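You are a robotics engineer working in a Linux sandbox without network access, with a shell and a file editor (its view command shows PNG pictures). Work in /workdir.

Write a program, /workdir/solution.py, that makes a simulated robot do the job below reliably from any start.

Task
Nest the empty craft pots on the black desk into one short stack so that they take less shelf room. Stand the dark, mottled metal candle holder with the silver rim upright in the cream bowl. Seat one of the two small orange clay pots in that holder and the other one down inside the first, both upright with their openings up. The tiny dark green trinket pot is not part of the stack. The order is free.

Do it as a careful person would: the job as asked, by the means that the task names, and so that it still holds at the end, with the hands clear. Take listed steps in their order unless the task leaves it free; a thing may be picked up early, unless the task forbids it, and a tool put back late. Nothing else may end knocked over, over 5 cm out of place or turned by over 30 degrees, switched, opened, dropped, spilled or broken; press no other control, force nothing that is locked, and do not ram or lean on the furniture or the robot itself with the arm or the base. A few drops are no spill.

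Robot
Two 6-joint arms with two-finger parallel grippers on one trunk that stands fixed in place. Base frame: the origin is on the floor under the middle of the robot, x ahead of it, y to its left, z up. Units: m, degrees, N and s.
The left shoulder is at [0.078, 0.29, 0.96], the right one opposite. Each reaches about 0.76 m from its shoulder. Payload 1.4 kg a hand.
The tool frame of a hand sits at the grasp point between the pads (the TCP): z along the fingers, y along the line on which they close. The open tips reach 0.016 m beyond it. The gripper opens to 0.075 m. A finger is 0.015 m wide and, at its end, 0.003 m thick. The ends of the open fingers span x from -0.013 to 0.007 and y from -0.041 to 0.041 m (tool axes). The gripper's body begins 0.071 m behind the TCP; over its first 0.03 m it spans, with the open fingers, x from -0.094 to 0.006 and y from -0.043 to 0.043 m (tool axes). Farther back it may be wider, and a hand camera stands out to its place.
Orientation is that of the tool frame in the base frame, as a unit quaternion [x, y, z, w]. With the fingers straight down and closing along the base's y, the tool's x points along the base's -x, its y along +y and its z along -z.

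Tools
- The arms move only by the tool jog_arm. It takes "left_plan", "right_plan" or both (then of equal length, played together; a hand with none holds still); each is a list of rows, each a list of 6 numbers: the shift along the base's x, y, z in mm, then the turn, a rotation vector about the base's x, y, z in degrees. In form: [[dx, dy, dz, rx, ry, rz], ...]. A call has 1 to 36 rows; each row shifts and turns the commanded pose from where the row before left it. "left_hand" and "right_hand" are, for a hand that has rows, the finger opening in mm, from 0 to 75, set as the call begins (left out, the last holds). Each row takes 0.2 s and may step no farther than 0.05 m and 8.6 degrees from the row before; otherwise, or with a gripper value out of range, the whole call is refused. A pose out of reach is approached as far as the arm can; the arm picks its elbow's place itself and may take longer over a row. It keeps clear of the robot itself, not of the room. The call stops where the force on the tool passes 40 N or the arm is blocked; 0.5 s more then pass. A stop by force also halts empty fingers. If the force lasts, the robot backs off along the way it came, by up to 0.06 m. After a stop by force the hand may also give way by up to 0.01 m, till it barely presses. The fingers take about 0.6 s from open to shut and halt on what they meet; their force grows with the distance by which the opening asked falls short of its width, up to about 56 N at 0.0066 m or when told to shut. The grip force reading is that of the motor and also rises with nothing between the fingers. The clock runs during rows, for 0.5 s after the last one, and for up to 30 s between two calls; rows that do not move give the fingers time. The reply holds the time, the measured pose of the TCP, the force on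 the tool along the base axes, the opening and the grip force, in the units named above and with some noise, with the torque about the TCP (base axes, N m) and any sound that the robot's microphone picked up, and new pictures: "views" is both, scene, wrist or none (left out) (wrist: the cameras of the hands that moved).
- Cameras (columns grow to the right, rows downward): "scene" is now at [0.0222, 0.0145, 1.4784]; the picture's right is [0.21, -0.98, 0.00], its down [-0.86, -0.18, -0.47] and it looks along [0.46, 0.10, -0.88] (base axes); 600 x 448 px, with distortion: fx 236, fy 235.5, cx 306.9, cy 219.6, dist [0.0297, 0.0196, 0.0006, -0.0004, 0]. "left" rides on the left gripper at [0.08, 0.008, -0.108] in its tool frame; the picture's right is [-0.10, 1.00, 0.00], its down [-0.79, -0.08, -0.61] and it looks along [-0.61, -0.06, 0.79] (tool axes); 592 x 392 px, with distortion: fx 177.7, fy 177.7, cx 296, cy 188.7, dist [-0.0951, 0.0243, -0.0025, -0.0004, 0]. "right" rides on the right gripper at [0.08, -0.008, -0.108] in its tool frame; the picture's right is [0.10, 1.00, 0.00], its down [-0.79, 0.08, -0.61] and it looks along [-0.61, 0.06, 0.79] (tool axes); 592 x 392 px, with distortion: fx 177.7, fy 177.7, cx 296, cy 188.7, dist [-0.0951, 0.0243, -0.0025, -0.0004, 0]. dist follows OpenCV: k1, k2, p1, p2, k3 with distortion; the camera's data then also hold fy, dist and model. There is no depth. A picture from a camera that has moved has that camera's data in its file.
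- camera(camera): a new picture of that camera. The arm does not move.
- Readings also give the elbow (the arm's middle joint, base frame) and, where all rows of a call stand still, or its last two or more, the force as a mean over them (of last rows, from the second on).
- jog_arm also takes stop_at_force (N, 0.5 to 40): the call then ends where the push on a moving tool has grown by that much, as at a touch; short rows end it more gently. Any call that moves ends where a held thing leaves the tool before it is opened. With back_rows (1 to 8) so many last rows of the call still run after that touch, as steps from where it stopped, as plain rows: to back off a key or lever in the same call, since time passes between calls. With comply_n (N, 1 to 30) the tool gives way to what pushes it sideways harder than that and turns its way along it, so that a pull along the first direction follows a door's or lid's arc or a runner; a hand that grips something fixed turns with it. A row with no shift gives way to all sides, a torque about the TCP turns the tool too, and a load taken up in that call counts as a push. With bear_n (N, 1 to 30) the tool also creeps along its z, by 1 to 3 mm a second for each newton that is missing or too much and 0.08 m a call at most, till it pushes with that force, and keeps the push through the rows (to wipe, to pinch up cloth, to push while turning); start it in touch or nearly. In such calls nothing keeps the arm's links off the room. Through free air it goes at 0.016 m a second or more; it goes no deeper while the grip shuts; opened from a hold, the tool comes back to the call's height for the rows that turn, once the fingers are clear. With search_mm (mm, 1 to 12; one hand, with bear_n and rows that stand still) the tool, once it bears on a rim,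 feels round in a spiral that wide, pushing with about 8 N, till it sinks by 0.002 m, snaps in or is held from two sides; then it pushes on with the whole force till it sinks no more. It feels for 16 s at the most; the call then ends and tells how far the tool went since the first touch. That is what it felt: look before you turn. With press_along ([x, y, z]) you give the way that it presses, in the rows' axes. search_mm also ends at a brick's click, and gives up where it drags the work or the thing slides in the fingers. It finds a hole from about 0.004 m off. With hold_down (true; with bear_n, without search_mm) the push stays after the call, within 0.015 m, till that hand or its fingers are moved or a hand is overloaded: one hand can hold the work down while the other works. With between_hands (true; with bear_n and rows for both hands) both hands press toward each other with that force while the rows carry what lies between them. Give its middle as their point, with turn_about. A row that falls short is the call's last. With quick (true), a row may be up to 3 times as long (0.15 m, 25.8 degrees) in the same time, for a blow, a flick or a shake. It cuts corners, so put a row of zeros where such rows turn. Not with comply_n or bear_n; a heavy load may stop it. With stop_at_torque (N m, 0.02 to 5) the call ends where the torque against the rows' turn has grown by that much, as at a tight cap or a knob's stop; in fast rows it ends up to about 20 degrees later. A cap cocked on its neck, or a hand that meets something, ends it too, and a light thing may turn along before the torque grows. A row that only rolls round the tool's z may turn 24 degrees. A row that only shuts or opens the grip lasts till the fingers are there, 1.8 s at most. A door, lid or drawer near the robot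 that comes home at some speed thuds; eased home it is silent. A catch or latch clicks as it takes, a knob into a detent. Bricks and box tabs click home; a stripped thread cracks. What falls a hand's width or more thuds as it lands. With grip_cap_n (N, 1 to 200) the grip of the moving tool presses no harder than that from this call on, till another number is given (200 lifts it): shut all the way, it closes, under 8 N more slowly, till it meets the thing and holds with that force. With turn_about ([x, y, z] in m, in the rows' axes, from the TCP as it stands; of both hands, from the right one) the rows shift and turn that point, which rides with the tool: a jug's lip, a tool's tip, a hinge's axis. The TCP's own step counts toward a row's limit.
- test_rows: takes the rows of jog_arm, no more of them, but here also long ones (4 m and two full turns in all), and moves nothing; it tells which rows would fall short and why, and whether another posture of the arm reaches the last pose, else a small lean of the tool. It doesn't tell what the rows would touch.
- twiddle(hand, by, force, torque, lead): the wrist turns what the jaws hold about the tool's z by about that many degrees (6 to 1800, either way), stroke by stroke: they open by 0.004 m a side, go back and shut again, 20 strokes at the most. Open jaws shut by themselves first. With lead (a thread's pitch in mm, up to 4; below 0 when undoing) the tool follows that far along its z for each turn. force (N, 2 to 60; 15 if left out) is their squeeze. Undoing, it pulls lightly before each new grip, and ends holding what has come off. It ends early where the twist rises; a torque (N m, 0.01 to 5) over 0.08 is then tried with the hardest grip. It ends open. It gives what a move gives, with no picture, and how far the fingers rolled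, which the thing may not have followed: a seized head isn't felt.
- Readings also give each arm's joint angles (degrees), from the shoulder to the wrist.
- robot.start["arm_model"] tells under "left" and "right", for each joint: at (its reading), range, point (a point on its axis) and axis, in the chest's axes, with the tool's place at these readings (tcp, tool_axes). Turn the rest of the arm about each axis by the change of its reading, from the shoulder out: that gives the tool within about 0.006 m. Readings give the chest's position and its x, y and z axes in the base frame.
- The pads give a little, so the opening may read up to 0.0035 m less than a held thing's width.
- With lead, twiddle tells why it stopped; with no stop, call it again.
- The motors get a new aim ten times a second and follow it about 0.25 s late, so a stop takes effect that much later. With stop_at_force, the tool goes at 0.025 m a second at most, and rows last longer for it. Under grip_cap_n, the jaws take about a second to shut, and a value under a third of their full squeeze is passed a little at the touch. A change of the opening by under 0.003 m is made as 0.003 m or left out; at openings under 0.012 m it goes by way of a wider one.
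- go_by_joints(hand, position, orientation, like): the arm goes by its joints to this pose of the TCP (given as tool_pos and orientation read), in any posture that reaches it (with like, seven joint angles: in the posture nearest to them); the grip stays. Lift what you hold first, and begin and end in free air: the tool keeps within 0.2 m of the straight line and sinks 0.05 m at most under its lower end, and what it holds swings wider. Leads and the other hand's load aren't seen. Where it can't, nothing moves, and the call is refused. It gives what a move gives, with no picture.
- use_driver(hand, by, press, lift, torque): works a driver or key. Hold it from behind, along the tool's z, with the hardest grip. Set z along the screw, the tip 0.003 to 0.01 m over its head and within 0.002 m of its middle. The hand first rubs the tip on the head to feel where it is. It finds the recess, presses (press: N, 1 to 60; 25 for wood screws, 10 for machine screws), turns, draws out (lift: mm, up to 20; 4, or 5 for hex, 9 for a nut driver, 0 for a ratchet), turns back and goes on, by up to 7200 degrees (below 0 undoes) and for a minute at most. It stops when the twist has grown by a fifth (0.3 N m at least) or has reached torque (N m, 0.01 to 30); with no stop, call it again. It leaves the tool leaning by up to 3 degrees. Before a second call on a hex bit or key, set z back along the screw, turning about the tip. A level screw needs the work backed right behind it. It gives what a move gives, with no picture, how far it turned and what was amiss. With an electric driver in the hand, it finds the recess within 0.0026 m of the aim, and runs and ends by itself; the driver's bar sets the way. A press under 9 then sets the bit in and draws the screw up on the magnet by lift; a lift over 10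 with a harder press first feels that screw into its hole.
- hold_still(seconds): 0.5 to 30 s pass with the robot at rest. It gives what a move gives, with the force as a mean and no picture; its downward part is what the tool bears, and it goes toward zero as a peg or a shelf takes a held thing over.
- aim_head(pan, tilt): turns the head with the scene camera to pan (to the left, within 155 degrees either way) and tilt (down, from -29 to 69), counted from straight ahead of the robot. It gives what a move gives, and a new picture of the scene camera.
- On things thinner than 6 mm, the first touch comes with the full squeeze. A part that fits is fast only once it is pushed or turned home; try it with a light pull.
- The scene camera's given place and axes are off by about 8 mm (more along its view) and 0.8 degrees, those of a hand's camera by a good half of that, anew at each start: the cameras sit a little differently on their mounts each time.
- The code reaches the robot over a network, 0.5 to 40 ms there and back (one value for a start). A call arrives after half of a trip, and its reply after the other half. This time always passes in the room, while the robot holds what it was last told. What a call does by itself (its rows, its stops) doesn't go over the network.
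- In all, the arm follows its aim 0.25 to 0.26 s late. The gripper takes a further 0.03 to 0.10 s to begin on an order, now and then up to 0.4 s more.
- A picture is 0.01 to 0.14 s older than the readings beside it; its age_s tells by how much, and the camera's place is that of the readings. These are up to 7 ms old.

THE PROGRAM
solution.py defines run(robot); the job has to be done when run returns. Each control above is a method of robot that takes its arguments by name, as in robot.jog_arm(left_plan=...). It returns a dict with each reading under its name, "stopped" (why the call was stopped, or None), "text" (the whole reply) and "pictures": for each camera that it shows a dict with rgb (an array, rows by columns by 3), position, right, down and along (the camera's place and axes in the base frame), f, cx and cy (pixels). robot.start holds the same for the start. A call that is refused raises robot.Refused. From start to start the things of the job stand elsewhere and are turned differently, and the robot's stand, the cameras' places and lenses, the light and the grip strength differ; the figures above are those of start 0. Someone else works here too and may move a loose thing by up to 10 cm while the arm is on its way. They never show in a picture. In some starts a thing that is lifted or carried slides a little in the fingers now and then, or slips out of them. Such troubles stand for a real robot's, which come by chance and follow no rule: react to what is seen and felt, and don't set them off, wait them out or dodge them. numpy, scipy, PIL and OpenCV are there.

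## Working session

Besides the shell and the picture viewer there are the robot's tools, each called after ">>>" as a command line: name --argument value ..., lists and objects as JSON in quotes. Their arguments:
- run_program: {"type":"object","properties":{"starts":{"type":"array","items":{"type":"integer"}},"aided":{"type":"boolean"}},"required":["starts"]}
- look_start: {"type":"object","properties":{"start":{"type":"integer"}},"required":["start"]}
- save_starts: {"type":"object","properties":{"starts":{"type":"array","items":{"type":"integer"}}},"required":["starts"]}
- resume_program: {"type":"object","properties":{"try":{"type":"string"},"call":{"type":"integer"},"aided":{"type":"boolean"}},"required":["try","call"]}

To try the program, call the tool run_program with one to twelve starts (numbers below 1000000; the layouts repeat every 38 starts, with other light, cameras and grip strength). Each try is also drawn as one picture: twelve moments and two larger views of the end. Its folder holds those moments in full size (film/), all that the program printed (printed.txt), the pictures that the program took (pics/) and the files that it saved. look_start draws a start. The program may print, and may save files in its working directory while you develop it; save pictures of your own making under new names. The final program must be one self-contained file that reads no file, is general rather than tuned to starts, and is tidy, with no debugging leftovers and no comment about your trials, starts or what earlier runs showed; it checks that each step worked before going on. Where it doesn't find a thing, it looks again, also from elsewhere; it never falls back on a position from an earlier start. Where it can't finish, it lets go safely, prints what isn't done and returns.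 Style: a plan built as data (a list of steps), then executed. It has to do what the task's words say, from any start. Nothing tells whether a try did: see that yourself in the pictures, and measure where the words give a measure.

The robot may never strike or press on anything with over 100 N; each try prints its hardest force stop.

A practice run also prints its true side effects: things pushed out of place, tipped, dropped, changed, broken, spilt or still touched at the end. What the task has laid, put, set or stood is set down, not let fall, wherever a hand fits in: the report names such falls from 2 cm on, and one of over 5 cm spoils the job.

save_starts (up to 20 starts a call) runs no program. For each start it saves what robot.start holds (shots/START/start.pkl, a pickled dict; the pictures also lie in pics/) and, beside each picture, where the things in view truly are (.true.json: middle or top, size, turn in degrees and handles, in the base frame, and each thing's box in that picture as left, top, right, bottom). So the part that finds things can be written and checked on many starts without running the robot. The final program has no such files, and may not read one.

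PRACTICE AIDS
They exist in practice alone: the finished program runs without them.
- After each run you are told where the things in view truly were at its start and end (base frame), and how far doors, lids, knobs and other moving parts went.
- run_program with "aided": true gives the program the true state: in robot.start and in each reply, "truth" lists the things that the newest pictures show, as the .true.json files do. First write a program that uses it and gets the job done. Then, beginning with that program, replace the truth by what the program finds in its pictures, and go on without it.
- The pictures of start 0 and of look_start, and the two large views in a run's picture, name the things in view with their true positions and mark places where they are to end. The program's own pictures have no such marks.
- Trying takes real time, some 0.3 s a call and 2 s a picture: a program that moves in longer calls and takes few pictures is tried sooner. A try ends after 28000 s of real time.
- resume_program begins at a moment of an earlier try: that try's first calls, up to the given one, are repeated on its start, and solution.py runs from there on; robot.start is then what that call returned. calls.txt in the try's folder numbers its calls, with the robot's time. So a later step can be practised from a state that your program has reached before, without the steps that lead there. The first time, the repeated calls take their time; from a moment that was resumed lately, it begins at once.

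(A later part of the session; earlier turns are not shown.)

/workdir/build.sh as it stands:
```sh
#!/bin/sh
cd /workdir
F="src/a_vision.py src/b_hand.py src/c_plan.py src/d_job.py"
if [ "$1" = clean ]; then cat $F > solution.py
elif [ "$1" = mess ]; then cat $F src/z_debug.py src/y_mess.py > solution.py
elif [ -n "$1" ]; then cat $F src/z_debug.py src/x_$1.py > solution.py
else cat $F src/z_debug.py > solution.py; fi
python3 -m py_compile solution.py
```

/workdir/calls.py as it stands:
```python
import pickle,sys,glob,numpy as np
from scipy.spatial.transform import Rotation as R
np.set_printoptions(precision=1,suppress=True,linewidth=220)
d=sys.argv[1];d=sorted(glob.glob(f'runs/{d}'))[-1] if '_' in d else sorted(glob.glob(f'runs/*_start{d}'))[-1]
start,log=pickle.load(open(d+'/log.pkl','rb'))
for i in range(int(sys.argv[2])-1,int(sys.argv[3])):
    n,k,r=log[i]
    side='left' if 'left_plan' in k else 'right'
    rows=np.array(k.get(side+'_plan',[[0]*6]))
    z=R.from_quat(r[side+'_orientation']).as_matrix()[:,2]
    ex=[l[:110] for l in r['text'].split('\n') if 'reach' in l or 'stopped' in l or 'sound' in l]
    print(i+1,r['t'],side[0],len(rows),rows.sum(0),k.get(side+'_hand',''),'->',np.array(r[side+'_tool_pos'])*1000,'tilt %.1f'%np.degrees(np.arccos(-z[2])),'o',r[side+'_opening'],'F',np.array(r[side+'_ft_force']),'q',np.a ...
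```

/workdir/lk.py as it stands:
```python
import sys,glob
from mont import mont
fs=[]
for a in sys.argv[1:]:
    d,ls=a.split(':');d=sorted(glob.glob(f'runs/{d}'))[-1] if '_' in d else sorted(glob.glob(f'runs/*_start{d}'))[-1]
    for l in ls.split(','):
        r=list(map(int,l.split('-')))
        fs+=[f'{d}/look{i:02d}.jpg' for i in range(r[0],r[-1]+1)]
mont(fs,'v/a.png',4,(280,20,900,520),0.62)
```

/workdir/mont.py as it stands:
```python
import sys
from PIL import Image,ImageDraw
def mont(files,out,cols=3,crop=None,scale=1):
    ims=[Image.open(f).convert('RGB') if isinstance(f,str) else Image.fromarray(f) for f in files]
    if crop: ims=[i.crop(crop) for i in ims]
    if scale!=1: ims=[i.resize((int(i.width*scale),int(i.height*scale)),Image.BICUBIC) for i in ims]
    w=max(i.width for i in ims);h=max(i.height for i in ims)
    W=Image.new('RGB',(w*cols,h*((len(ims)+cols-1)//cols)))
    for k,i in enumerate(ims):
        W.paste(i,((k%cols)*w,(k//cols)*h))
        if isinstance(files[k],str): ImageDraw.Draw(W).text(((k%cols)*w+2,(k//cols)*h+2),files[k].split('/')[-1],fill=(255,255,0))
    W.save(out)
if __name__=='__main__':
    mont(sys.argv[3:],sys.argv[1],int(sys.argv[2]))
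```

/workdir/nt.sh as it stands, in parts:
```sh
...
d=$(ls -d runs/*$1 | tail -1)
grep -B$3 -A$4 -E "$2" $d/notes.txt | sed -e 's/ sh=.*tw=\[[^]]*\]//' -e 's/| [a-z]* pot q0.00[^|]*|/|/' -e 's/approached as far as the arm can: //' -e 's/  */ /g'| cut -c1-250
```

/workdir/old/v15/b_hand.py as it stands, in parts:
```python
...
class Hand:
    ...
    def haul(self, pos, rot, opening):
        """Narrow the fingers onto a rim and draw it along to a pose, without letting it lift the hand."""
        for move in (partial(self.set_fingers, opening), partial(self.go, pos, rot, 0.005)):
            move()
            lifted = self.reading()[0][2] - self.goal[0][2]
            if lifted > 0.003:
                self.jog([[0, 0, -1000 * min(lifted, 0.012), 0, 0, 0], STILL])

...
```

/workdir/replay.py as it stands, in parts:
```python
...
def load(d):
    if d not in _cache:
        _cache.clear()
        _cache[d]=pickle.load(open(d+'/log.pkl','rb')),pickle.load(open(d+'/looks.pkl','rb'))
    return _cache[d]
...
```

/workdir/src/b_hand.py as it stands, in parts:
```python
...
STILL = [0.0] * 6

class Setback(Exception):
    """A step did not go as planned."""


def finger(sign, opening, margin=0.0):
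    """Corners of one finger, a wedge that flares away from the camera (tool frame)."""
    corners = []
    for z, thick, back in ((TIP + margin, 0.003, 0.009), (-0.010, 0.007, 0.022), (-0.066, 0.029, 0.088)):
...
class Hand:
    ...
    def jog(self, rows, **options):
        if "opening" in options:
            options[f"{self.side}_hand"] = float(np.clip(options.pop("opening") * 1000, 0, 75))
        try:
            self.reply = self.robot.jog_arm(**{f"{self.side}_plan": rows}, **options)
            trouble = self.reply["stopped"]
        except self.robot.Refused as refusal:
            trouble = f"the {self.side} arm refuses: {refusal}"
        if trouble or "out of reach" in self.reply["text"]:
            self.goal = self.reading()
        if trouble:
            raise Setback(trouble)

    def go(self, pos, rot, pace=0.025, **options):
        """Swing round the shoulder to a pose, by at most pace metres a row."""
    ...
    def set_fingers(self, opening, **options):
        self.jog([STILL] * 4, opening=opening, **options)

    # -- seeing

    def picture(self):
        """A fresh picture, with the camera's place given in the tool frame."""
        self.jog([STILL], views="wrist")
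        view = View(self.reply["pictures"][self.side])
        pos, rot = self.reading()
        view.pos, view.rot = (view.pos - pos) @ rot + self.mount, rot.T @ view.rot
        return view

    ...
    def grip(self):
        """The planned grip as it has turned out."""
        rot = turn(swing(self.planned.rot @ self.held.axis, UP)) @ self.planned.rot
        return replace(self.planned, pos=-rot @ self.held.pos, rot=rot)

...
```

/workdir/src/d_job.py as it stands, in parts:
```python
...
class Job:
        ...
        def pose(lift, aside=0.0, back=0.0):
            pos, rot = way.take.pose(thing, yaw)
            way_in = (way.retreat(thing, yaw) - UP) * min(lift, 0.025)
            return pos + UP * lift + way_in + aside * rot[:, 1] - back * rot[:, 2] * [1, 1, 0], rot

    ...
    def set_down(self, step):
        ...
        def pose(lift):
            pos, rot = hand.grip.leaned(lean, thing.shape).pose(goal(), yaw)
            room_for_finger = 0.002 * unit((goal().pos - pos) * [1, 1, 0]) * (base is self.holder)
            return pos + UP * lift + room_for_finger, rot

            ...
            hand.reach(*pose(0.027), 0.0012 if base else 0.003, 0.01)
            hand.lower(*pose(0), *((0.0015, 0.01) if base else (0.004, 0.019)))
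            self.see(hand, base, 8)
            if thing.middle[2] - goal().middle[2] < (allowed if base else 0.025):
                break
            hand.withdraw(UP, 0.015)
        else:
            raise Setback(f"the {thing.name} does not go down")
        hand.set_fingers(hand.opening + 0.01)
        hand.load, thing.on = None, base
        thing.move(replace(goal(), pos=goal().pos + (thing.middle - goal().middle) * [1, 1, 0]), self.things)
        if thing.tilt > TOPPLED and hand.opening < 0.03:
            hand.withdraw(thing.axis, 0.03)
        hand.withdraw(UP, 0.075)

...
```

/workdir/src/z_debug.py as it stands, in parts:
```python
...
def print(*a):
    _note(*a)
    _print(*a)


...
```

```bash
cd /workdir && ls old old/v14 old/v15; diff <(sed -n '/^class Way/,/^def pot_rim/p' old/v14/solution_clean.py) <(sed -n '/^class Way/,/^def pot_rim/p' src/c_plan.py); sed -n '/    def haul/,/    def set_fingers/p' old/v14/solution_clean.py; grep -l "bowl>\[" runs/*/printed.txt; cat tplan.py
```

```text
old:
src_v1
src_v2
v10
v11
v12
v13
v14
v15

old/v14:
a_vision.py
b_hand.py
c_plan.py
d_job.py
solution_clean.py
x_probe.py
y_mess.py
z_debug.py

old/v15:
a_vision.py
b_hand.py
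c_plan.py
d_job.py
x_probe.py
y_mess.py
z_debug.py
24c24
<             return -self.take.pose(thing, yaw)[1][:, 2]
---
>             return -unit(2 * self.hold.pose(thing, yaw)[1][:, 2] + self.take.pose(thing, yaw)[1][:, 2])
29,38c29,41
<     """The way to take a far holder or bowl by the wall that faces the robot."""
<     flare, height, opening, lean = (0, 0.047, 0.06, 0) if shape is HOLDER else (22, 0.038, 0.04, 8)
<     slope, rim = np.radians(tilt - flare), np.array([0.003 - shape.radius, 0, shape.height])
<     clear = TIP * np.sin(slope) - opening / 2 * np.cos(slope) + 0.01
<     take = Grip.at((0.002 - shape.radius - max(clear, 0), 0, height), TIP, opening, tilt, roll)
<     hold = Grip.at(rim, 0.018, 0.02, flare, roll)
<     pull = hold.leaned(tilt - flare, shape).pos - [shape.foot * (1 - np.cos(slope)), 0, 0] - take.pos
<     on_rim = max(2 * abs((rim - take.pos) @ take.rot[:, 1]) - 0.003, 0.016)
<     haul = Grip(take.pos + pull * [0.7, 0, 0.35], take.rot, on_rim), Grip(take.pos + 0.85 * pull, take.rot, 0.013)
<     return Way(1.5 + (tilt / 50) ** 6, take, hold, STRAIGHT, haul, lean)
---
>     """The way to take a far holder or bowl by the wall that faces the robot.  The upper finger is set on the rim.
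>     Then the hand draws back and steepens under a gentle squeeze, which keeps the wall from falling over."""
>     flare, lean = (0, 0) if shape is HOLDER else (22, 8)
>     askew, tipped = np.radians(tilt - flare), 0.75 * (tilt - flare)
>     rim = np.array([0.002 - shape.radius, 0, shape.height]) + 0.008 * attitude(0, tilt, roll)[:, 0]
>     depth = min(0.018, 0.031 / np.tan(askew))
>     gap = depth * np.tan(askew) + 0.008
>     take = Grip.at(rim - gap / 2 * leaning(0, 90 - tilt), depth, gap + 0.019, tilt, roll)
>     hold = Grip.at(rim, 0.022, 0.02, flare, roll)
>     drawn = hold.leaned(tipped, shape)
>     haul = (Grip(take.pos - [0.008, 0, 0.008], take.rot, gap + 0.003),
>             Grip(drawn.pos - [shape.foot * (1 - np.cos(np.radians(tipped))), 0, 0], drawn.rot, 0.0))
>     return Way(1.5 + (tilt / 53) ** 6, take, hold, STRAIGHT, haul, lean)
    def haul(self, pos, rot, opening):
        """Narrow the fingers onto a rim and draw it along to a pose, without letting it lift the hand."""
        for move in (partial(self.set_fingers, opening), partial(self.go, pos, rot, 0.005)):
            move()
            lifted = self.reading()[0][2] - self.goal[0][2]
            if lifted > 0.003:
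                self.jog([[0, 0, -1000 * min(lifted, 0.012), 0, 0, 0], STILL])

    def withdraw(self, way, length, pace=0.008):
        """Go off in a straight line, from the height at which the hand has come to rest."""
        pos, rot = self.goal
        self.reach(np.r_[pos[:2] + self.shift[:2], self.pos[2]] + length * way, rot @ self.twist, 0.008, pace, 3)

    def set_fingers(self, opening, **options):
runs/015_start71/printed.txt
runs/016_start71/printed.txt
runs/016_start73/printed.txt
runs/017_start73/printed.txt
runs/019_start73/printed.txt
runs/020_start147/printed.txt
import pickle,sys,time,numpy as np
exec(''.join(open(f'src/{f}.py').read() for f in ('a_vision','b_hand','c_plan','d_job')))
from lay import layout
class R: pass
def mk(s):
    r=R();r.start=pickle.load(open(f'shots/{s}/start.pkl','rb'))
    j=Job(r);L=layout(s)
    f=lambda p:np.r_[p[:2],DESK]
    j.bowl.pos=f(L['bowl']);j.holder.pos=f(L['holder'])
    for p,q in zip(j.pots,L['pots']):p.pos=f(q)
    j.things=[j.bowl,j.holder]+j.pots+[Thing('trinket',TRINKET,f(t)) for t in L['trinket']]
    j.home=j.bowl.pos;j.spots=j.desk_spots(View(r.start['pictures']['scene']))
    return j
def show(steps): return "; ".join(f"{s.thing.name.split()[-1]}>{s.base.name.split()[-1] if s.base else np.round(s.spot[:2] * 100).astype(int)} {s.hand.side[0]}{angle(s.way.take.rot[:, 2], -UP):.0f}{'N' if s.way.haul else ''}" for s in steps)
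if __name__=='__main__':
  for s in (map(int,sys.argv[1:]) if sys.argv[1:] else range(38)):
    j=mk(s)
    t=time.time()
    try: steps=j.plan()
    except Setback as e: print(s,e,len(j.spots)); continue
    print(s,f"{time.time()-t:.0f}s {rehearse(steps,j.hands,j.things):.1f}",show(steps),flush=True)
```

```bash
cd /workdir && cat src/y_mess.py; sed -n '/    def take/,/    def approach/p' old/v14/solution_clean.py
```

```text
# ---- practice harness: drops a thing at random to make toppled states
MESSES, MESS_HOLDER = 2, False
_plan0, _messed = Job.plan, []


def _mess_plan(self):
    toppled = any(t.tilt > TOPPLED for t in self.things)
    if len(_messed) >= MESSES or toppled:
        return _plan0(self)
    rng = np.random.default_rng(int(self.robot.start["pictures"]["scene"]["rgb"].sum()) + len(_messed))
    _messed.append(1)
    thing = self.holder if MESS_HOLDER else self.pots[rng.integers(2)]
    spots = [s for s in self.spots if clearance(s, thing, self.things) > 0.05 and 0.46 < s[0] < 0.62]
    for _ in range(200):
        step = Step(thing, spot=spots[rng.integers(len(spots))])
        if rehearse([step], self.hands, self.things) < 8:
            break
    else:
        return _plan0(self)
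    hand = step.hand
    self.take(step)
    hand.withdraw(UP, 0.08, 0.012)
    for _ in range(2000):
        goal = thing.rested(step.spot, leaning(rng.uniform(0, 360), rng.uniform(50, 100)), DESK + rng.uniform(0.03, 0.06))
        pos, rot = hand.grip.pose(goal, rng.uniform(0, 360))
        if hand.room(pos, rot)[0] > 0.02 and hand.room(pos + UP * 0.05, rot)[0] > 0.015 and hand.grip.gap(pos, rot, obstacles(self.things, thing)) > 0.02:
            break
    hand.go(pos + UP * 0.05, rot)
    hand.go(pos, rot)
    hand.carry(self.things)
    hand.set_fingers(0.075 if thing.shape is POT else 0.06)
    if thing.shape is HOLDER:
        hand.withdraw(goal.axis, 0.04)
    hand.load = None
    hand.withdraw(UP, 0.07)
    raise Setback("practice drop")


_grips0, _kind, _planned, _askewed = toppled_grips, [None], [], []


def toppled_grips(shape):
    kinds = {"rim": lambda g: g.opening < 0.03, "end": lambda g: abs(g.rot[2, 1]) > 0.9}
    return [(c + 5 * bool(_kind[0] and not kinds[_kind[0]](g)), g) for c, g in _grips0(shape)]


def _kind_plan(self):
    fresh = len(_messed) > len(_planned)
    _kind[0] = ("rim", "end")[len(_messed) % 2] if fresh else None
    _planned.extend([1] * fresh)
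    ways.cache_clear()
    steps = _mess_plan(self)
    pairs = [k for k, s in enumerate(steps) if s.base and s.base.shape is POT]
    if pairs and not _askewed:
        _askewed.append(1)
        steps.insert(pairs[0] + 1, Step(steps[pairs[0]].thing, steps[pairs[0]].base))
        if rehearse(steps, self.hands, self.things) == np.inf:
            print("no reseat")
            del steps[pairs[0] + 1]
            rehearse(steps, self.hands, self.things)
    return steps


Job.plan = _kind_plan
_rightings0 = Job.rightings
Job.rightings = lambda self, thing: (s for s in _rightings0(self, thing) if len(s) == 2 or _kind[0] != "end")
    def take(self, step):
        hand, thing = step.hand, step.thing

        def pose(lift, aside=0.0, back=0.0):
            pos, rot = way.take.pose(thing, yaw)
            way_in = (way.retreat(thing, yaw) - UP) * min(lift, 0.025)
            return pos + UP * lift + way_in + aside * rot[:, 1] - back * rot[:, 2] * [1, 1, 0], rot

        def close_in(lift, tries):
            hand.reach(*pose(lift), way.play, 0.01, tries, borne=10, heavy=bool(way.haul))

        def off():
            return (pose(0)[0] - hand.pos) @ hand.rot

        def watch(span):
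            self.see(hand, thing, span)
            if apart(thing.pos, aimed_at) > 0.025:
                raise Setback(f"the {thing.name} has been moved")

        way, yaw = self.aim(step)
        hand.go(*pose(HOVER, back=0.05), 0.035, opening=way.take.opening)
        self.see(hand, thing, 36)
        (way, yaw), aimed_at = self.aim(step), thing.pos
        if np.linalg.norm(rotvec(pose(0)[1] @ hand.rot.T)) > 0.25 or abs(hand.opening - way.take.opening) > 0.002:
            hand.go(*pose(HOVER), 0.025, opening=way.take.opening)
            watch(24)
        round_pots = 0.005 * np.sign(way.take.pos[1]) * any(t.on is thing for t in self.things)
        for _ in range(3):
            hand.reach(*pose(0.05, round_pots), 0.002, 0.015)
            watch(14)
            if round_pots:
                hand.reach(*pose(0.028, round_pots), 0.002, 0.01, 2)
            close_in(0.025, 6)
            close_in(0, 2)
            if thing.tilt < TOPPLED:
                watch(12)
            if np.linalg.norm(off()) < 5 * way.play:
                break
            hand.withdraw(way.retreat(thing, yaw), 0.03)
        else:
            raise Setback(f"the fingers do not get round the {thing.name}")
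        if np.linalg.norm(off()) > way.play + 0.0005:
            close_in(0, 2)
        slack = off() * [1, 0, 1]
        for grip in way.haul:
            hand.haul(*grip.pose(thing, yaw), grip.opening)
        hand.jog([STILL] * 7, opening=0, grip_cap_n=40 if thing.shape is POT else 200)
        if not (0.0008 < hand.opening < 0.014 if way.pinches else 0.03 < hand.opening < 0.06):
            hand.set_fingers(way.take.opening)
            hand.withdraw(way.retreat(thing, yaw), 0.03)
            raise Setback(f"the fingers did not shut on the {thing.name}")
        thing.on, hand.load, hand.planned = None, thing, way.hold
        hand.held = replace(thing, pos=slack - way.hold.pos @ way.hold.rot, axis=UP @ way.hold.rot)
        hand.carry(self.things)

    def approach(self, step):
```

```bash
cd /workdir && mkdir -p old/v16 && cp src/* old/v16/ && python3 - <<'EOF'
import re
p='src/b_hand.py'; s=open(p).read()
s=s.replace('''class Setback(Exception):
    """A step did not go as planned."""
''','''class Setback(Exception):
    """A step did not go as planned."""


class Slip(Setback):
    """The arm has stopped because what was between the fingers gave way."""
''')
s=s.replace('''        if trouble:
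            raise Setback(trouble)
''','''        if trouble:
            raise Slip(trouble) if "left the tool" in trouble else Setback(trouble)
''')
s=s.replace('''        self.jog([STILL] * 4, opening=opening, **options)
''','''        self.jog([STILL] * 4, opening=opening, **options)

    def release(self):
        """Let go.  From round a pot the fingers open wide and ease back, or their backs may wedge in the holder."""
        if self.opening > 0.03:
            self.set_fingers(0.063)
            self.set_fingers(self.opening - 0.0035)
        else:
            self.set_fingers(self.opening + 0.01)
        self.load = None
''')
open(p,'w').write(s)
p='src/d_job.py'; s=open(p).read()
s=s.replace('''        for grip in way.haul:
            hand.go(*grip.pose(thing, yaw), 0.006, opening=grip.opening, grip_cap_n=5)
''','''        for grip in way.haul + way.haul[-1:]:
            with suppress(Slip):  # a wall that tips into the fingers feels like one
                hand.go(*grip.pose(thing, yaw), 0.006, opening=grip.opening, grip_cap_n=5)
''')
s=s.replace('''        hand.set_fingers(hand.opening + 0.01)
        hand.load, thing.on = None, base
''','''        hand.release()
        thing.on = base
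''')
open(p,'w').write(s)
EOF
grep -n "set_fingers" src/*.py; for r in 015_start71 016_start71 019_start73 020_start147; do echo $r; cut -c1-200 runs/$r/printed.txt | head -8; done
```

```text
src/b_hand.py:158:    def set_fingers(self, opening, **options):
src/b_hand.py:164:            self.set_fingers(0.063)
src/b_hand.py:165:            self.set_fingers(self.opening - 0.0035)
src/b_hand.py:167:            self.set_fingers(self.opening + 0.01)
src/b_hand.py:185:            self.set_fingers(opening)
src/d_job.py:277:            hand.set_fingers(way.take.opening)
src/d_job.py:383:                hand.set_fingers(0.014)
src/d_job.py:396:                hand.set_fingers(hand.opening + 0.01)
src/x_probe.py:20:                hand.set_fingers(0.075)
src/x_probe.py:22:                hand.set_fingers(0.03)
src/y_mess.py:33:    hand.set_fingers(0.075 if thing.shape is POT else 0.06)
015_start71
Setback: no arm can get at everything
tumble0 5s pot q1.05 tilt 0 yaw 0 [490. 195. 764.] truth ([0.485, 0.197, 0.763], 0)
tumble1 6s pot q1.07 tilt 0 yaw 0 [464. -20. 764.] truth ([0.453, -0.009, 0.763], 0)
plan 25s: pot>holder r12; pot>pot r47; bowl>[73  5] l47N; holder>bowl l62
Setback: the pot is not where it was
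tumble2 5s pot q1.04 tilt 0 yaw 0 [489. 197. 764.] truth ([0.485, 0.197, 0.763], 0)
tumble3 6s pot q1.06 tilt 0 yaw 0 [ 463. -111.  764.] truth ([0.452, -0.1, 0.763], 0)
Setback: no arm can get at everything
016_start71
plan 26s: pot>holder r17; pot>pot r52; bowl>[73  5] l52N; holder>bowl l62
Setback: the holder is not seen in its place
plan 1s: 
Done: both pots are nested in the holder, and the holder stands in the bowl.
end tilts [('holder', 5), ('g bowl', 0), ('ay pot', 5), ('ay pot', 5)]
019_start73
plan 3s: bowl>[69  4] r47N; holder>bowl r62
Done: both pots are nested in the holder, and the holder stands in the bowl.
end tilts [('holder', 2), ('g bowl', 0), ('ay pot', 2), ('ay pot', 3)]
020_start147
plan 31s: pot>holder r17; pot>pot r52; bowl>[74  6] l47N; holder>bowl l62
Setback: the pot has been moved
tumble0 5s pot q1.10 tilt 0 yaw 0 [518. -19. 764.] truth ([0.502, -0.026, 0.763], 0)
tumble1 4s pot q1.10 tilt 0 yaw 0 [497. 208. 764.] truth ([0.485, 0.197, 0.763], 0)
plan 19s: pot>holder r17; pot>pot r47; bowl>[74  6] l47N; holder>bowl l62
Done: both pots are nested in the holder, and the holder stands in the bowl.
end tilts [('holder', 4), ('g bowl', 0), ('ay pot', 4), ('ay pot', 3)]
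```

```bash
cd /workdir && python3 - <<'EOF'
p='src/b_hand.py'; s=open(p).read()
s=s.replace('''    def set_fingers(self, opening, **options):
        self.jog([STILL] * 4, opening=opening, **options)''','''    def set_fingers(self, opening):
        self.jog([STILL] * 4, opening=opening)''')
open(p,'w').write(s)
EOF
./build.sh
```

```text
(no output)
```

>>> run_program --starts '[251,71,147,241,246,240]' --aided true

```text
start 251: the program ran to its end; ended at 251 s after 165 calls; force stops 0; side effects: none; picture: runs/043_start251/film.png
truly, at the start (base frame, m): votive holder middle [0.484, -0.293, 0.771], turned 81.0 degrees; sorting bowl middle [0.655, -0.043, 0.762], turned -105.0 degrees; small clay pot middle [0.468, -0.169, 0.763], turned 112.0 degrees; small clay pot middle [0.599, 0.125, 0.763], turned 180.0 degrees
truly, at the end (base frame, m): votive holder middle [0.655, -0.044, 0.78], turned 133.0 degrees; sorting bowl middle [0.655, -0.043, 0.762], turned -104.0 degrees; small clay pot middle [0.658, -0.048, 0.776], turned 165.0 degrees; small clay pot middle [0.658, -0.048, 0.802], turned 167.0 degrees; rattan basket middle [0.466, 0.788, 1.25], turned 0.0 degrees
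truly, parts that move: printer ink door turns from 0 (shut) to 90 (open) degrees: -0 at the start, -0 to -0 on the way, -0 at the end; printer head clean button slides from 0 (shut) to 3 (open) mm: -0 at the start, -0 to -0 on the way, -0 at the end
plan 4s: holder>[38  0] r12R; pot>holder r12R; pot>pot l32; holder>bowl r47R
Done: both pots are nested in the holder, and the holder stands in the bowl.
end tilts [('holder', 1), ('g bowl', 0), ('ay pot', 1), ('ay pot', 1), ('basket', 0)]

start 71: the program ran to its end; ended at 307 s after 201 calls; force stops 0; side effects: none; picture: runs/043_start71/film.png
truly, at the start (base frame, m): votive holder middle [0.525, -0.183, 0.771], turned -71.0 degrees; sorting bowl middle [0.75, 0.047, 0.762], turned 115.0 degrees; small clay pot middle [0.453, -0.009, 0.763], turned -152.0 degrees; small clay pot middle [0.485, 0.197, 0.763], turned 105.0 degrees
truly, at the end (base frame, m): votive holder middle [0.73, 0.054, 0.78], turned -29.0 degrees; sorting bowl middle [0.729, 0.052, 0.762], turned 111.0 degrees; small clay pot middle [0.735, 0.05, 0.776], turned -120.0 degrees; small clay pot middle [0.733, 0.049, 0.802], turned 109.0 degrees
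plan 39s: pot>holder r17R; pot>pot r52; bowl>[73  5] l54N; holder>bowl l62R
Done: both pots are nested in the holder, and the holder stands in the bowl.
end tilts [('holder', 5), ('g bowl', 0), ('ay pot', 5), ('ay pot', 4)]

start 147: the program ran to its end; ended at 316 s after 203 calls; force stops 0; side effects: none; picture: runs/043_start147/film.png
truly, at the start (base frame, m): votive holder middle [0.525, -0.183, 0.771], turned -71.0 degrees; sorting bowl middle [0.75, 0.047, 0.762], turned 115.0 degrees; small clay pot middle [0.453, -0.009, 0.763], turned -152.0 degrees; small clay pot middle [0.485, 0.197, 0.763], turned 105.0 degrees
truly, at the end (base frame, m): votive holder middle [0.731, 0.063, 0.78], turned -20.0 degrees; sorting bowl middle [0.729, 0.064, 0.762], turned 110.0 degrees; small clay pot middle [0.735, 0.063, 0.776], turned -100.0 degrees; small clay pot middle [0.734, 0.064, 0.803], turned 127.0 degrees
plan 36s: pot>holder r17R; pot>pot r52; bowl>[74  6] l54N; holder>bowl l62R
Done: both pots are nested in the holder, and the holder stands in the bowl.
end tilts [('holder', 4), ('g bowl', 0), ('ay pot', 4), ('ay pot', 3)]

start 241: the program ran to its end; ended at 268 s after 176 calls; force stops 0; side effects: none; picture: runs/043_start241/film.png
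truly, at the start (base frame, m): votive holder middle [0.718, -0.04, 0.771], turned -153.0 degrees; sorting bowl middle [0.598, 0.324, 0.762], turned 139.0 degrees; small clay pot middle [0.423, -0.011, 0.763], turned 6.0 degrees; small clay pot middle [0.39, 0.309, 0.763], turned 50.0 degrees; trinket pot lid middle [0.46, 0.431, 0.781], turned -45.0 degrees; trinket pot middle [0.46, 0.431, 0.757], turned -45.0 degrees
truly, at the end (base frame, m): votive holder middle [0.598, 0.323, 0.78], turned -68.0 degrees; sorting bowl middle [0.598, 0.324, 0.762], turned 139.0 degrees; small clay pot middle [0.597, 0.315, 0.776], turned 71.0 degrees; small clay pot middle [0.596, 0.316, 0.803], turned 60.0 degrees; trinket pot lid middle [0.46, 0.431, 0.781], turned -45.0 degrees; trinket pot middle [0.46, 0.431, 0.757], turned -45.0 degrees
plan 9s: holder>[38 10] r49N; pot>holder l12R; pot>pot l12; holder>bowl l27R
  !! call 27 t=62.9 ['stopped in row 5 (right hand): the held thing left the tool; the commanded pose is now the measured one']
Done: both pots are nested in the holder, and the holder stands in the bowl.
end tilts [('holder', 1), ('g bowl', 0), ('ay pot', 1), ('ay pot', 2)]

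start 246: the program ran to its end; ended at 375 s after 222 calls; force stops 0; side effects: none; picture: runs/043_start246/film.png
truly, at the start (base frame, m): votive holder middle [0.78, -0.193, 0.771], turned -55.0 degrees; sorting bowl middle [0.676, 0.144, 0.762], turned 44.0 degrees; small clay pot middle [0.605, -0.068, 0.763], turned -28.0 degrees; small clay pot middle [0.528, 0.008, 0.763], turned 67.0 degrees; trinket pot lid middle [0.571, 0.25, 0.781], turned -45.0 degrees; trinket pot middle [0.571, 0.25, 0.757], turned -45.0 degrees
truly, at the end (base frame, m): votive holder middle [0.677, 0.145, 0.78], turned 9.0 degrees; sorting bowl middle [0.676, 0.144, 0.762], turned 44.0 degrees; small clay pot middle [0.677, 0.141, 0.802], turned 10.0 degrees; small clay pot middle [0.679, 0.141, 0.776], turned 112.0 degrees; trinket pot lid middle [0.571, 0.25, 0.781], turned -45.0 degrees
plan 16s: holder>[38  2] r54N; pot>holder l27R; pot>pot r37; holder>bowl l42R
  !! call 124 t=203.9 ['stopped in row 7 (right hand): the held thing left the tool; the commanded pose is now the measured one']
Setback: stopped in row 7 (right hand): the held thing left the tool; the commanded pose is now the measured one
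tumble0 7s pot q1.10 tilt 0 yaw 0 [597. -60. 764.] truth ([0.596, -0.072, 0.763], 0)
plan 3s: pot>pot r32; holder>bowl l42R
Done: both pots are nested in the holder, and the holder stands in the bowl.
end tilts [('holder', 3), ('g bowl', 0), ('ay pot', 3), ('ay pot', 3)]

start 240: the program ran to its end; ended at 793 s after 403 calls; force stops 0; side effects: none; picture: runs/043_start240/film.png
truly, at the start (base frame, m): votive holder middle [0.803, -0.16, 0.771], turned -71.0 degrees; sorting bowl middle [0.706, 0.074, 0.762], turned 103.0 degrees; small clay pot middle [0.66, -0.126, 0.763], turned 97.0 degrees; small clay pot middle [0.598, -0.011, 0.763], turned -139.0 degrees; trinket pot lid middle [0.613, 0.207, 0.781], turned -45.0 degrees; trinket pot middle [0.613, 0.207, 0.757], turned -45.0 degrees
truly, at the end (base frame, m): votive holder middle [0.709, 0.073, 0.78], turned -8.0 degrees; sorting bowl middle [0.706, 0.074, 0.762], turned 103.0 degrees; small clay pot middle [0.713, 0.073, 0.776], turned 110.0 degrees; small clay pot middle [0.711, 0.075, 0.803], turned -136.0 degrees
plan 24s: pot>[38 24] r52; holder>[38  2] r64N; pot>holder l12R; pot>pot l47; holder>bowl l62R
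Setback: the fingers do not get round the holder
tumble0 5s pot q1.09 tilt 0 yaw 0 [619.   7. 764.] truth ([0.598, -0.011, 0.763], 0)
tumble1 6s pot q1.10 tilt 0 yaw 0 [375. 250. 764.] truth ([0.356, 0.229, 0.763], 0)
plan 13s: holder>[38  2] r64N; pot>holder l12R; pot>pot l42; holder>bowl l57R
Setback: the holder is not where it was
tumble2 6s pot q1.04 tilt 0 yaw 0 [620.  10. 764.] truth ([0.598, -0.011, 0.763], 0)
tumble3 7s pot q1.10 tilt 0 yaw 0 [376. 253. 764.] truth ([0.356, 0.229, 0.763], 0)
plan 14s: holder>[38  2] r64N; pot>holder l12R; pot>pot l42; holder>bowl l57R
Setback: the fingers did not shut on the holder
tumble4 7s pot q1.09 tilt 0 yaw 0 [622.  10. 764.] truth ([0.598, -0.011, 0.763], 0)
tumble5 6s pot q1.10 tilt 0 yaw 0 [375. 254. 764.] truth ([0.356, 0.229, 0.763], 0)
plan 18s: holder>[38  2] r64N; pot>holder l12R; pot>pot l42; holder>bowl l57R
Setback: the pot is not where it was
tumble6 8s pot q1.09 tilt 0 yaw 0 [624.   4. 764.] truth ([0.598, -0.011, 0.763], 0)
tumble7 9s pot q1.10 tilt 0 yaw 0 [359. 349. 764.] truth ([0.327, 0.324, 0.763], 0)
plan 5s: pot>holder l12R; pot>pot l42; holder>bowl l52R
Done: both pots are nested in the holder, and the holder stands in the bowl.
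end tilts [('holder', 6), ('g bowl', 0), ('ay pot', 6), ('ay pot', 8)]
```

```bash
cd /workdir && cat runs/043_start240/notes.txt | sed -e 's/ sh=.*tw=\[[^]]*\]//' -e 's/  */ /g' -e 's/approached as far as the arm can: //' | cut -c1-200 | awk '/== holder None/{f=1} f' | grep -v "^tumble" | head -75
```

```text
== holder None right [-49. -9. 45.]
L08 c53 r z=0.904 o=59.3 miss=[ -1 -3 -12] | holder q0.96 [ 838 -144 0] 0d e[35 16 0] 0d n1
L09 c55 r z=0.898 o=56.2 miss=[ 0 0 -11] | holder q0.93 [ 835 -139 0] 0d e[32 21 0] 0d n1
L10 c60 r z=0.831 o=56.2 miss=[0 0 2] | holder q0.96 [ 836 -138 0] 0d e[33 22 0] 0d n1
L11 c65 r z=0.789 o=56.2 miss=[-1 -1 -4] | holder q0.96 [ 854 -137 0] 0d e[35 24 0] 0d n1
 !! call 68 t=137.8 ['right hand out of reach, row 2 (row 2: the arm is stretched; short by 0.004 m and 0.0 degrees)']
 !! call 69 t=138.5 ['right hand out of reach, row 1 (row 1: the arm is stretched; short by 0.011 m and 1.0 degrees)']
 !! call 70 t=139.2 ['right hand out of reach, row 1 (row 1: the arm is stretched; short by 0.008 m and 1.0 degrees)']
 !! call 71 t=139.9 ['right hand out of reach, row 1 (row 1: the arm is stretched; short by 0.009 m and 1.0 degrees)']
 !! call 72 t=140.7 ['right hand out of reach, row 1 (row 1: the arm is stretched; short by 0.011 m and 1.0 degrees)']
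 !! call 73 t=141.4 ['right hand out of reach, row 1 (row 1: the arm is stretched; short by 0.011 m and 1.0 degrees)']
 !! call 74 t=142.1 ['right hand out of reach, row 1 (row 1: the arm is stretched; short by 0.011 m and 1.0 degrees)']
L12 c75 r z=0.811 o=56.2 miss=[1 1 4] | holder q0.96 [ 845 -142 0] 0d e[26 19 0] 0d n1
 !! call 77 t=145.1 ['right hand out of reach, row 2 (row 2: the arm is stretched; short by 0.009 m and 0.0 degrees)']
 !! call 79 t=146.8 ['right hand out of reach, row 1 (row 1: the arm is stretched; short by 0.013 m and 1.0 degrees)']
L13 c80 r z=0.816 o=56.2 miss=[0 0 0] | holder q0.97 [ 842 -143 0] 0d e[23 18 0] 0d n1
L14 c90 r z=0.831 o=56.2 miss=[1 1 2] | holder q0.98 [ 850 -139 0] 0d e[31 22 0] 0d n1
 !! call 91 t=159.2 ['right hand out of reach, row 3 (row 3: the arm is stretched; short by 0.01 m and 0.0 degrees)']
 !! call 92 t=160.0 ['right hand out of reach, row 1 (row 1: the arm is stretched; short by 0.008 m and 0.0 degrees)']
 !! call 93 t=160.8 ['right hand out of reach, row 1 (row 1: the arm is stretched; short by 0.008 m and 1.0 degrees)']
 !! call 94 t=161.5 ['right hand out of reach, row 1 (row 1: the arm is stretched; short by 0.011 m and 2.0 degrees)']
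 !! call 95 t=162.3 ['right hand out of reach, row 1 (row 1: the arm is stretched; short by 0.011 m and 2.0 degrees)']
 !! call 96 t=163.2 ['right hand out of reach, row 1 (row 1: the arm is stretched; short by 0.008 m and 1.0 degrees)']
 !! call 97 t=163.9 ['right hand out of reach, row 1 (row 1: the arm is stretched; short by 0.006 m and 0.0 degrees)']
 !! call 98 t=164.6 ['right hand out of reach, row 1 (row 1: the arm is stretched; short by 0.007 m and 0.0 degrees)']
 !! call 99 t=165.4 ['right hand out of reach, row 1 (row 1: the arm is stretched; short by 0.011 m and 0.0 degrees)']
 !! call 100 t=166.1 ['right hand out of reach, row 1 (row 1: the arm is stretched; short by 0.011 m and 0.0 degrees)']
L15 c101 r z=0.814 o=56.2 miss=[-1 0 -4] | holder q0.99 [ 849 -138 0] 0d e[30 23 0] 0d n1
Setback: the fingers do not get round the holder
L16 c109 r z=0.892 o=21.5 miss=[ 2 1 -15] | holder q0.91 [ 848 -141 0] 0d e[29 20 0] 0d n2
L17 c110 r z=0.891 o=21.5 miss=[ 2 1 -15] | holder q0.97 [ 848 -141 0] 0d e[29 20 0] 0d n2
L18 c113 l z=0.876 o=20.3 miss=[-1 -2 -5] n2
L19 c115 l z=0.870 o=20.3 miss=[ 0 -2 8] n2
L20 c117 l z=0.879 o=20.3 miss=[-2 1 1] n0
L21 c119 l z=0.883 o=20.3 miss=[0 0 1] n2
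map [('bowl', 725, 93, 0, None), ('holder', 854, -147, 0, None), ('pot', 622, 8, 0, None), ('pot', 375, 245, 0, None), ('trinket', 630, 225, 0, None), ('trinket', 630, -330, 0, None)]
plan 13s: holder>[38 2] r64N; pot>holder l12R; pot>pot l42; holder>bowl l57R
== holder None right [-49. 9. 45.]
L22 c122 r z=0.902 o=58.1 miss=[ 1 1 -15] | holder q0.95 [ 854 -145 0] 0d e[35 16 0] 0d n1
L23 c124 r z=0.905 o=58.1 miss=[ -2 -2 -20] | holder q0.96 [ 851 -139 0] 0d e[32 22 0] 0d n1
L24 c128 r z=0.831 o=58.1 miss=[ 0 -1 1] | holder q0.99 [ 853 -138 0] 0d e[34 23 0] 0d n1
 !! call 131 t=265.5 ['right hand out of reach, row 3 (row 3: the arm is stretched; short by 0.008 m and 0.0 degrees)']
 !! call 132 t=266.3 ['right hand out of reach, row 1 (row 1: the arm is stretched; short by 0.009 m and 0.0 degrees)']
 !! call 133 t=267.2 ['right hand out of reach, row 1 (row 1: the arm is stretched; short by 0.009 m and 1.0 degrees)']
L25 c134 r z=0.840 o=58.1 miss=[ -8 -1 -34] | holder q0.00 [ 853 -138 0] 0d e[32 22 0] 0d n0
L26 c135 r z=0.835 o=58.1 miss=[ -7 0 -29] | holder q0.00 [ 853 -138 0] 0d e[31 22 0] 0d n0
Setback: the holder is not where it was
L27 c143 r z=0.887 o=20.3 miss=[ -1 3 -11] | holder q0.93 [ 848 -140 0] 0d e[29 18 0] 0d n2
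L28 c144 r z=0.887 o=20.3 miss=[ -1 3 -11] | holder q0.94 [ 847 -139 0] 0d e[28 19 0] 0d n2
L29 c147 l z=0.884 o=20.3 miss=[ 0 -2 -5] n2
L30 c149 l z=0.884 o=20.3 miss=[ 0 -1 -6] n2
L31 c151 l z=0.879 o=20.3 miss=[-1 1 1] n0
L32 c153 l z=0.885 o=20.3 miss=[-1 0 0] n3
map [('bowl', 726, 95, 0, None), ('holder', 853, -145, 0, None), ('pot', 624, 8, 0, None), ('pot', 375, 245, 0, None), ('trinket', 630, 225, 0, None), ('trinket', 630, -330, 0, None)]
plan 14s: holder>[38 2] r64N; pot>holder l12R; pot>pot l42; holder>bowl l57R
== holder None right [-49. 9. 45.]
L33 c156 r z=0.897 o=58.1 miss=[ 0 2 -9] | holder q0.97 [ 854 -144 0] 0d e[35 14 0] 0d n1
L34 c158 r z=0.900 o=58.1 miss=[ -1 1 -15] | holder q0.96 [ 852 -137 0] 0d e[33 21 0] 0d n1
L35 c162 r z=0.832 o=58.1 miss=[0 0 0] | holder q0.98 [ 853 -137 0] 0d e[34 21 0] 0d n1
 !! call 165 t=369.5 ['right hand out of reach, row 2 (row 2: the arm is stretched; short by 0.008 m and 0.0 degrees)']
 !! call 166 t=370.3 ['right hand out of reach, row 1 (row 1: the arm is stretched; short by 0.009 m and 1.0 degrees)']
 !! call 167 t=371.0 ['right hand out of reach, row 1 (row 1: the arm is stretched; short by 0.007 m and 1.0 degrees)']
L36 c168 r z=0.780 o=58.1 miss=[0 0 0] | holder q0.98 [ 851 -138 0] 0d e[30 20 0] 0d n1
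 !! call 169 t=372.6 ['right hand out of reach, row 1 (row 1: the arm is stretched; short by 0.006 m and 0.0 degrees)']
 !! call 170 t=373.3 ['right hand out of reach, row 1 (row 1: the arm is stretched; short by 0.009 m and 1.0 degrees)']
 !! call 171 t=374.0 ['right hand out of reach, row 1 (row 1: the arm is stretched; short by 0.003 m and 1.0 degrees)']
Setback: the fingers did not shut on the holder
 !! call 180 t=390.0 ['right hand out of reach, row 8 (row 8: the arm is stretched; short by 0.004 m and 0.0 degrees)']
 !! call 182 t=391.9 ['right hand out of reach, row 1 (row 1: the arm is stretched; short by 0.009 m and 1.0 degrees)']
L37 c186 r z=0.878 o=20.3 miss=[4 1 0] | holder q0.96 [ 837 -144 0] 0d e[30 19 0] 0d n2
L38 c187 r z=0.877 o=20.3 miss=[4 1 0] | holder q0.97 [ 839 -144 0] 0d e[32 19 0] 0d n3
L39 c190 l z=0.881 o=20.3 miss=[ 0 -3 -5] n2
L40 c192 l z=0.878 o=20.3 miss=[ 0 -2 1] n2
L41 c194 l z=0.878 o=20.3 miss=[-1 1 2] n0
L42 c196 l z=0.881 o=20.3 miss=[0 0 1] n2
```

```bash
cd /workdir && python3 calls.py 043_start240 55 67 | cut -c1-220; python3 lk.py 043_start240:9-12; python3 - <<'EOF'
import pickle,numpy as np
start,log=pickle.load(open('runs/043_start240/log.pkl','rb'))
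for i in range(52,70):
    T=[t for t in log[i][2].get('truth',[]) if 'holder' in t['name']]
    if T: print(i+1,T[0]['centre'],T[0]['tilt'])
EOF
```

```text
55 122.3 r 1 [0. 0. 0. 0. 0. 0.]  -> [ 769.4 -186.3  876.9] tilt 64.7 o 0.0562 F [-1.7 -0.4  1.3] q [67.4 55.1 -7.1 93.4] []
56 124.6 r 7 [ -6.1   9.2 -53.3  -1.5   8.2   0.1]  -> [ 764.3 -176.1  825.2] tilt 56.8 o 0.0562 F [-8.  -2.7  1.4] q [74.7 45.9  2.6 94.1] []
57 125.5 r 2 [ -1.1  -0.6 -11.4  -0.5   0.8  -0.6]  -> [ 762.8 -176.6  810. ] tilt 55.6 o 0.0562 F [-7.3 -3.   1.4] q [76.7 44.3  3.5 94.6] []
58 126.4 r 2 [ 0.3 -0.2  2.2 -0.  -0.3 -0.2]  -> [ 762.7 -176.5  810.1] tilt 55.6 o 0.0562 F [-7.2 -1.   0.7] q [76.7 44.3  3.5 94.6] []
59 127.4 r 2 [ 0.4 -0.3  2.1 -0.  -0.3 -0.2]  -> [ 763.  -177.1  810.8] tilt 55.8 o 0.0562 F [-7.  -2.1  2.1] q [76.8 44.1  3.6 94.9] []
60 128.1 r 1 [0. 0. 0. 0. 0. 0.]  -> [ 763.  -177.   810.9] tilt 55.8 o 0.0562 F [-6.7 -1.6  1.5] q [76.8 44.1  3.6 94.9] []
61 129.6 r 4 [  2.    1.8 -23.7  -0.    0.8   0.1]  -> [ 764.5 -175.8  789.7] tilt 54.8 o 0.0562 F [-10.   -2.5   3.8] q [81.  39.7  4.8 95.1] []
62 130.9 r 4 [  7.9   1.6 -23.7   0.   -0.   -0. ]  -> [ 767.9 -175.2  747.6] tilt 52.9 o 0.0562 F [ 8.6  2.9 -3. ] q [93.3 22.5 11.5 95.1] []
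63 131.8 r 2 [ 4.6  1.6  0.   0.7 -1.9  0.3]  -> [ 778.9 -172.   766. ] tilt 57.2 o 0.0562 F [ 6.6  1.6 -1.4] q [93.1 22.   7.7 94.9] []
64 132.9 r 2 [-5.3 -1.2 -0.8 -0.5  1.9  0.2]  -> [ 774.2 -172.2  769.9] tilt 55.9 o 0.0562 F [-15.6  -4.2   4. ] q [89.3 27.8  7.1 94.6] []
65 133.6 r 1 [0. 0. 0. 0. 0. 0.]  -> [ 774.  -172.5  769.2] tilt 55.8 o 0.0562 F [-7.2 -2.4  2.7] q [89.4 27.6  7.3 94.6] []
66 135.9 r 8 [-9.5 -1.9 32.5  0.  -0.  -0. ]  -> [ 759.1 -176.2  780.9] tilt 54.4 o 0.0562 F [-7.9 -1.9 -0.5] q [80.  43.5  2.3 94.6] []
67 136.8 r 2 [ 3.1  0.6 11.6  0.  -0.5 -0. ]  -> [ 761.3 -175.2  791.3] tilt 54.2 o 0.0562 F [-1.5 -1.2 -1.2] q [79.7 41.3  5.  94.7] []
53 [0.803, -0.16, 0.771] 0
54 [0.803, -0.16, 0.771] 0
55 [0.803, -0.16, 0.771] 0
56 [0.803, -0.16, 0.771] 0
57 [0.803, -0.16, 0.771] 0
58 [0.803, -0.16, 0.771] 0
59 [0.803, -0.16, 0.771] 0
60 [0.803, -0.16, 0.771] 0
61 [0.803, -0.16, 0.771] 0
62 [0.812, -0.16, 0.771] 0
63 [0.819, -0.161, 0.771] 0
64 [0.819, -0.161, 0.771] 0
65 [0.819, -0.161, 0.771] 0
66 [0.819, -0.161, 0.771] 0
67 [0.819, -0.161, 0.771] 0
68 [0.819, -0.161, 0.771] 0
69 [0.819, -0.161, 0.771] 0
70 [0.819, -0.161, 0.771] 0
```

View /workdir/v/a.png

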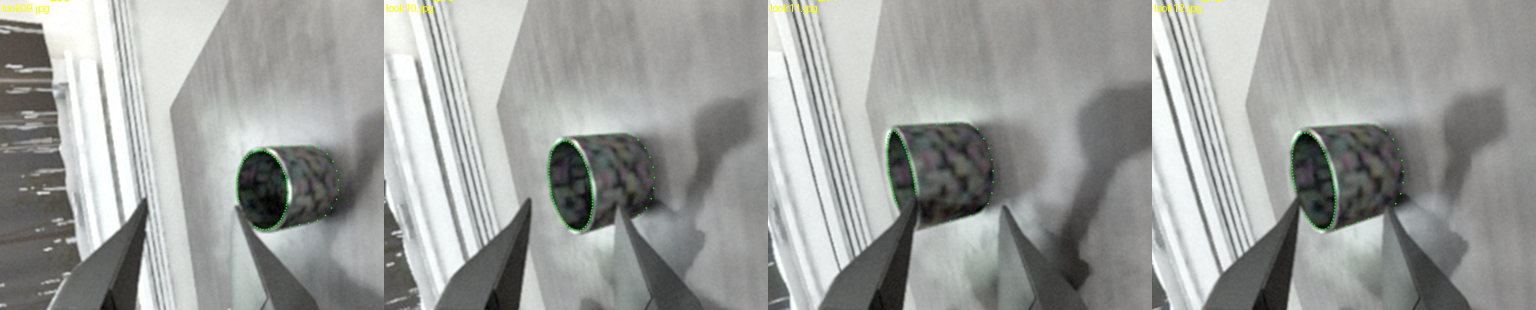

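```bash
cd /workdir && cat jlag.py; cat kin.py | head -60
```

```text
import pickle,sys,numpy as np
from scipy.spatial.transform import Rotation as Rot
from kin import Arm
np.set_printoptions(precision=1,suppress=True,linewidth=200,sign=' ')
def series(f,side):
    s,log=pickle.load(open(f,'rb'))
    arm=Arm(s,side)
    p=np.array(s[f'{side}_tool_pos'],float);R=Rot.from_quat(s[f'{side}_orientation']).as_matrix()
    out=[];qc=None
    for i,(n,k,r) in enumerate(log):
        rows=k.get(f'{side}_plan')
        if not rows: continue
        for row in rows:
            p=p+np.array(row[:3])/1000;R=Rot.from_rotvec(row[3:],degrees=True).as_matrix()@R
        q=np.array(r[f'{side}_joint angles'])[[0,1,3,4,5,6]]
        pr=np.array(r[f'{side}_tool_pos']);Rr=Rot.from_quat(r[f'{side}_orientation']).as_matrix()
        q2,e=arm.ik(pr,Rr,q)
        qc,e=arm.ik(p,R,q)
        out.append((i,r['t'],qc,q2,q,p-pr,np.abs(np.array(rows)).sum()>0,r[f'{side}_opening'],r[f'{side}_ft_force']))
        if r['stopped'] or 'out of reach' in r['text']: p,R=pr,Rr
    return out
if __name__=='__main__':
    o=series(sys.argv[1],sys.argv[2]);prev=o[0]
    for x in o:
        if x[6]: print(x[0],'dqc',x[2]-prev[2],'dq',x[3]-prev[3],'err',x[2]-x[3],'mm',x[5]*1000,'fk',(x[3]-x[4])[:4])
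        prev=x
import numpy as np
from scipy.spatial.transform import Rotation as Rot
class Arm:
    def __init__(s,start,side):
        m=start['arm_model'][side]
        k=[0,1,3,4,5,6]
        s.at=np.array(m['at'])[k]; s.rng=np.array(m['range'])[k]
        s.pt=np.array(m['point'])[k]+np.array(start['chest position']); s.ax=np.array(m['axis'])[k]
        s.ax/=np.linalg.norm(s.ax,axis=1)[:,None]
        s.tcp=np.array(m['tcp'])+np.array(start['chest position']); s.R0=Rot.from_matrix(np.array(m['tool_axes']).T).as_matrix()
    def fk(s,q):
        R=np.eye(3);t=np.zeros(3);P=[];A=[]
        for i in range(6):
            P.append(R@s.pt[i]+t);A.append(R@s.ax[i])
            Ri=Rot.from_rotvec(s.ax[i]*np.radians(q[i]-s.at[i])).as_matrix()
            t=t+R@(s.pt[i]-Ri@s.pt[i]);R=R@Ri
        return R@s.tcp+t,R@s.R0,np.array(P),np.array(A)
    def ik(s,p,R,q=None,n=60):
        q=s.at.copy() if q is None else np.array(q,float)
        for _ in range(n):
            x,Rx,P,A=s.fk(q)
            e=np.r_[p-x,0.2*Rot.from_matrix(R@Rx.T).as_rotvec()]
            if np.linalg.norm(e)<1e-4:break
            J=np.vstack([np.cross(A,x-P).T,0.2*A.T])
            d=np.degrees(np.linalg.solve(J.T@J+1e-4*np.eye(6),J.T@e))
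            d*=min(1,15/np.abs(d).max())
            q=np.clip(q+d,s.rng[:,0],s.rng[:,1])
        return q,np.linalg.norm(e)
def pose(yaw,tilt,roll=0):
    D=np.diag([-1.,1,-1])
    return (Rot.from_euler('z',yaw,degrees=True)*Rot.from_euler('y',-tilt,degrees=True)).as_matrix()@D@Rot.from_euler('z',roll,degrees=True).as_matrix()
if __name__=='__main__':
    import pickle
    d=pickle.load(open('shots/0/start.pkl','rb'))
    a=Arm(d,'left')
    print(a.fk(a.at)[:2])
    x,R,P,A=a.fk([0,0,90,0,90,0]);print(x,R,P,A,sep='\n')
    for roll in (0,90):
      for z in (0.78,0.82,0.87):
        out=[]
        for tilt in range(0,91,10):
            q=None;ok=[]
            for r in np.arange(0.25,0.85,0.005):
                q2,e=a.ik(np.array([0.06+r,0.3,z]),pose(0,tilt,roll),q)
                if e<1e-3: ok.append((r,q2));q=q2
            out.append(f'{tilt}:{ok[0][0]:.2f}-{ok[-1][0]:.3f}' if ok else '-')
        print(roll,z,*out)
    print(ok[-1])
```

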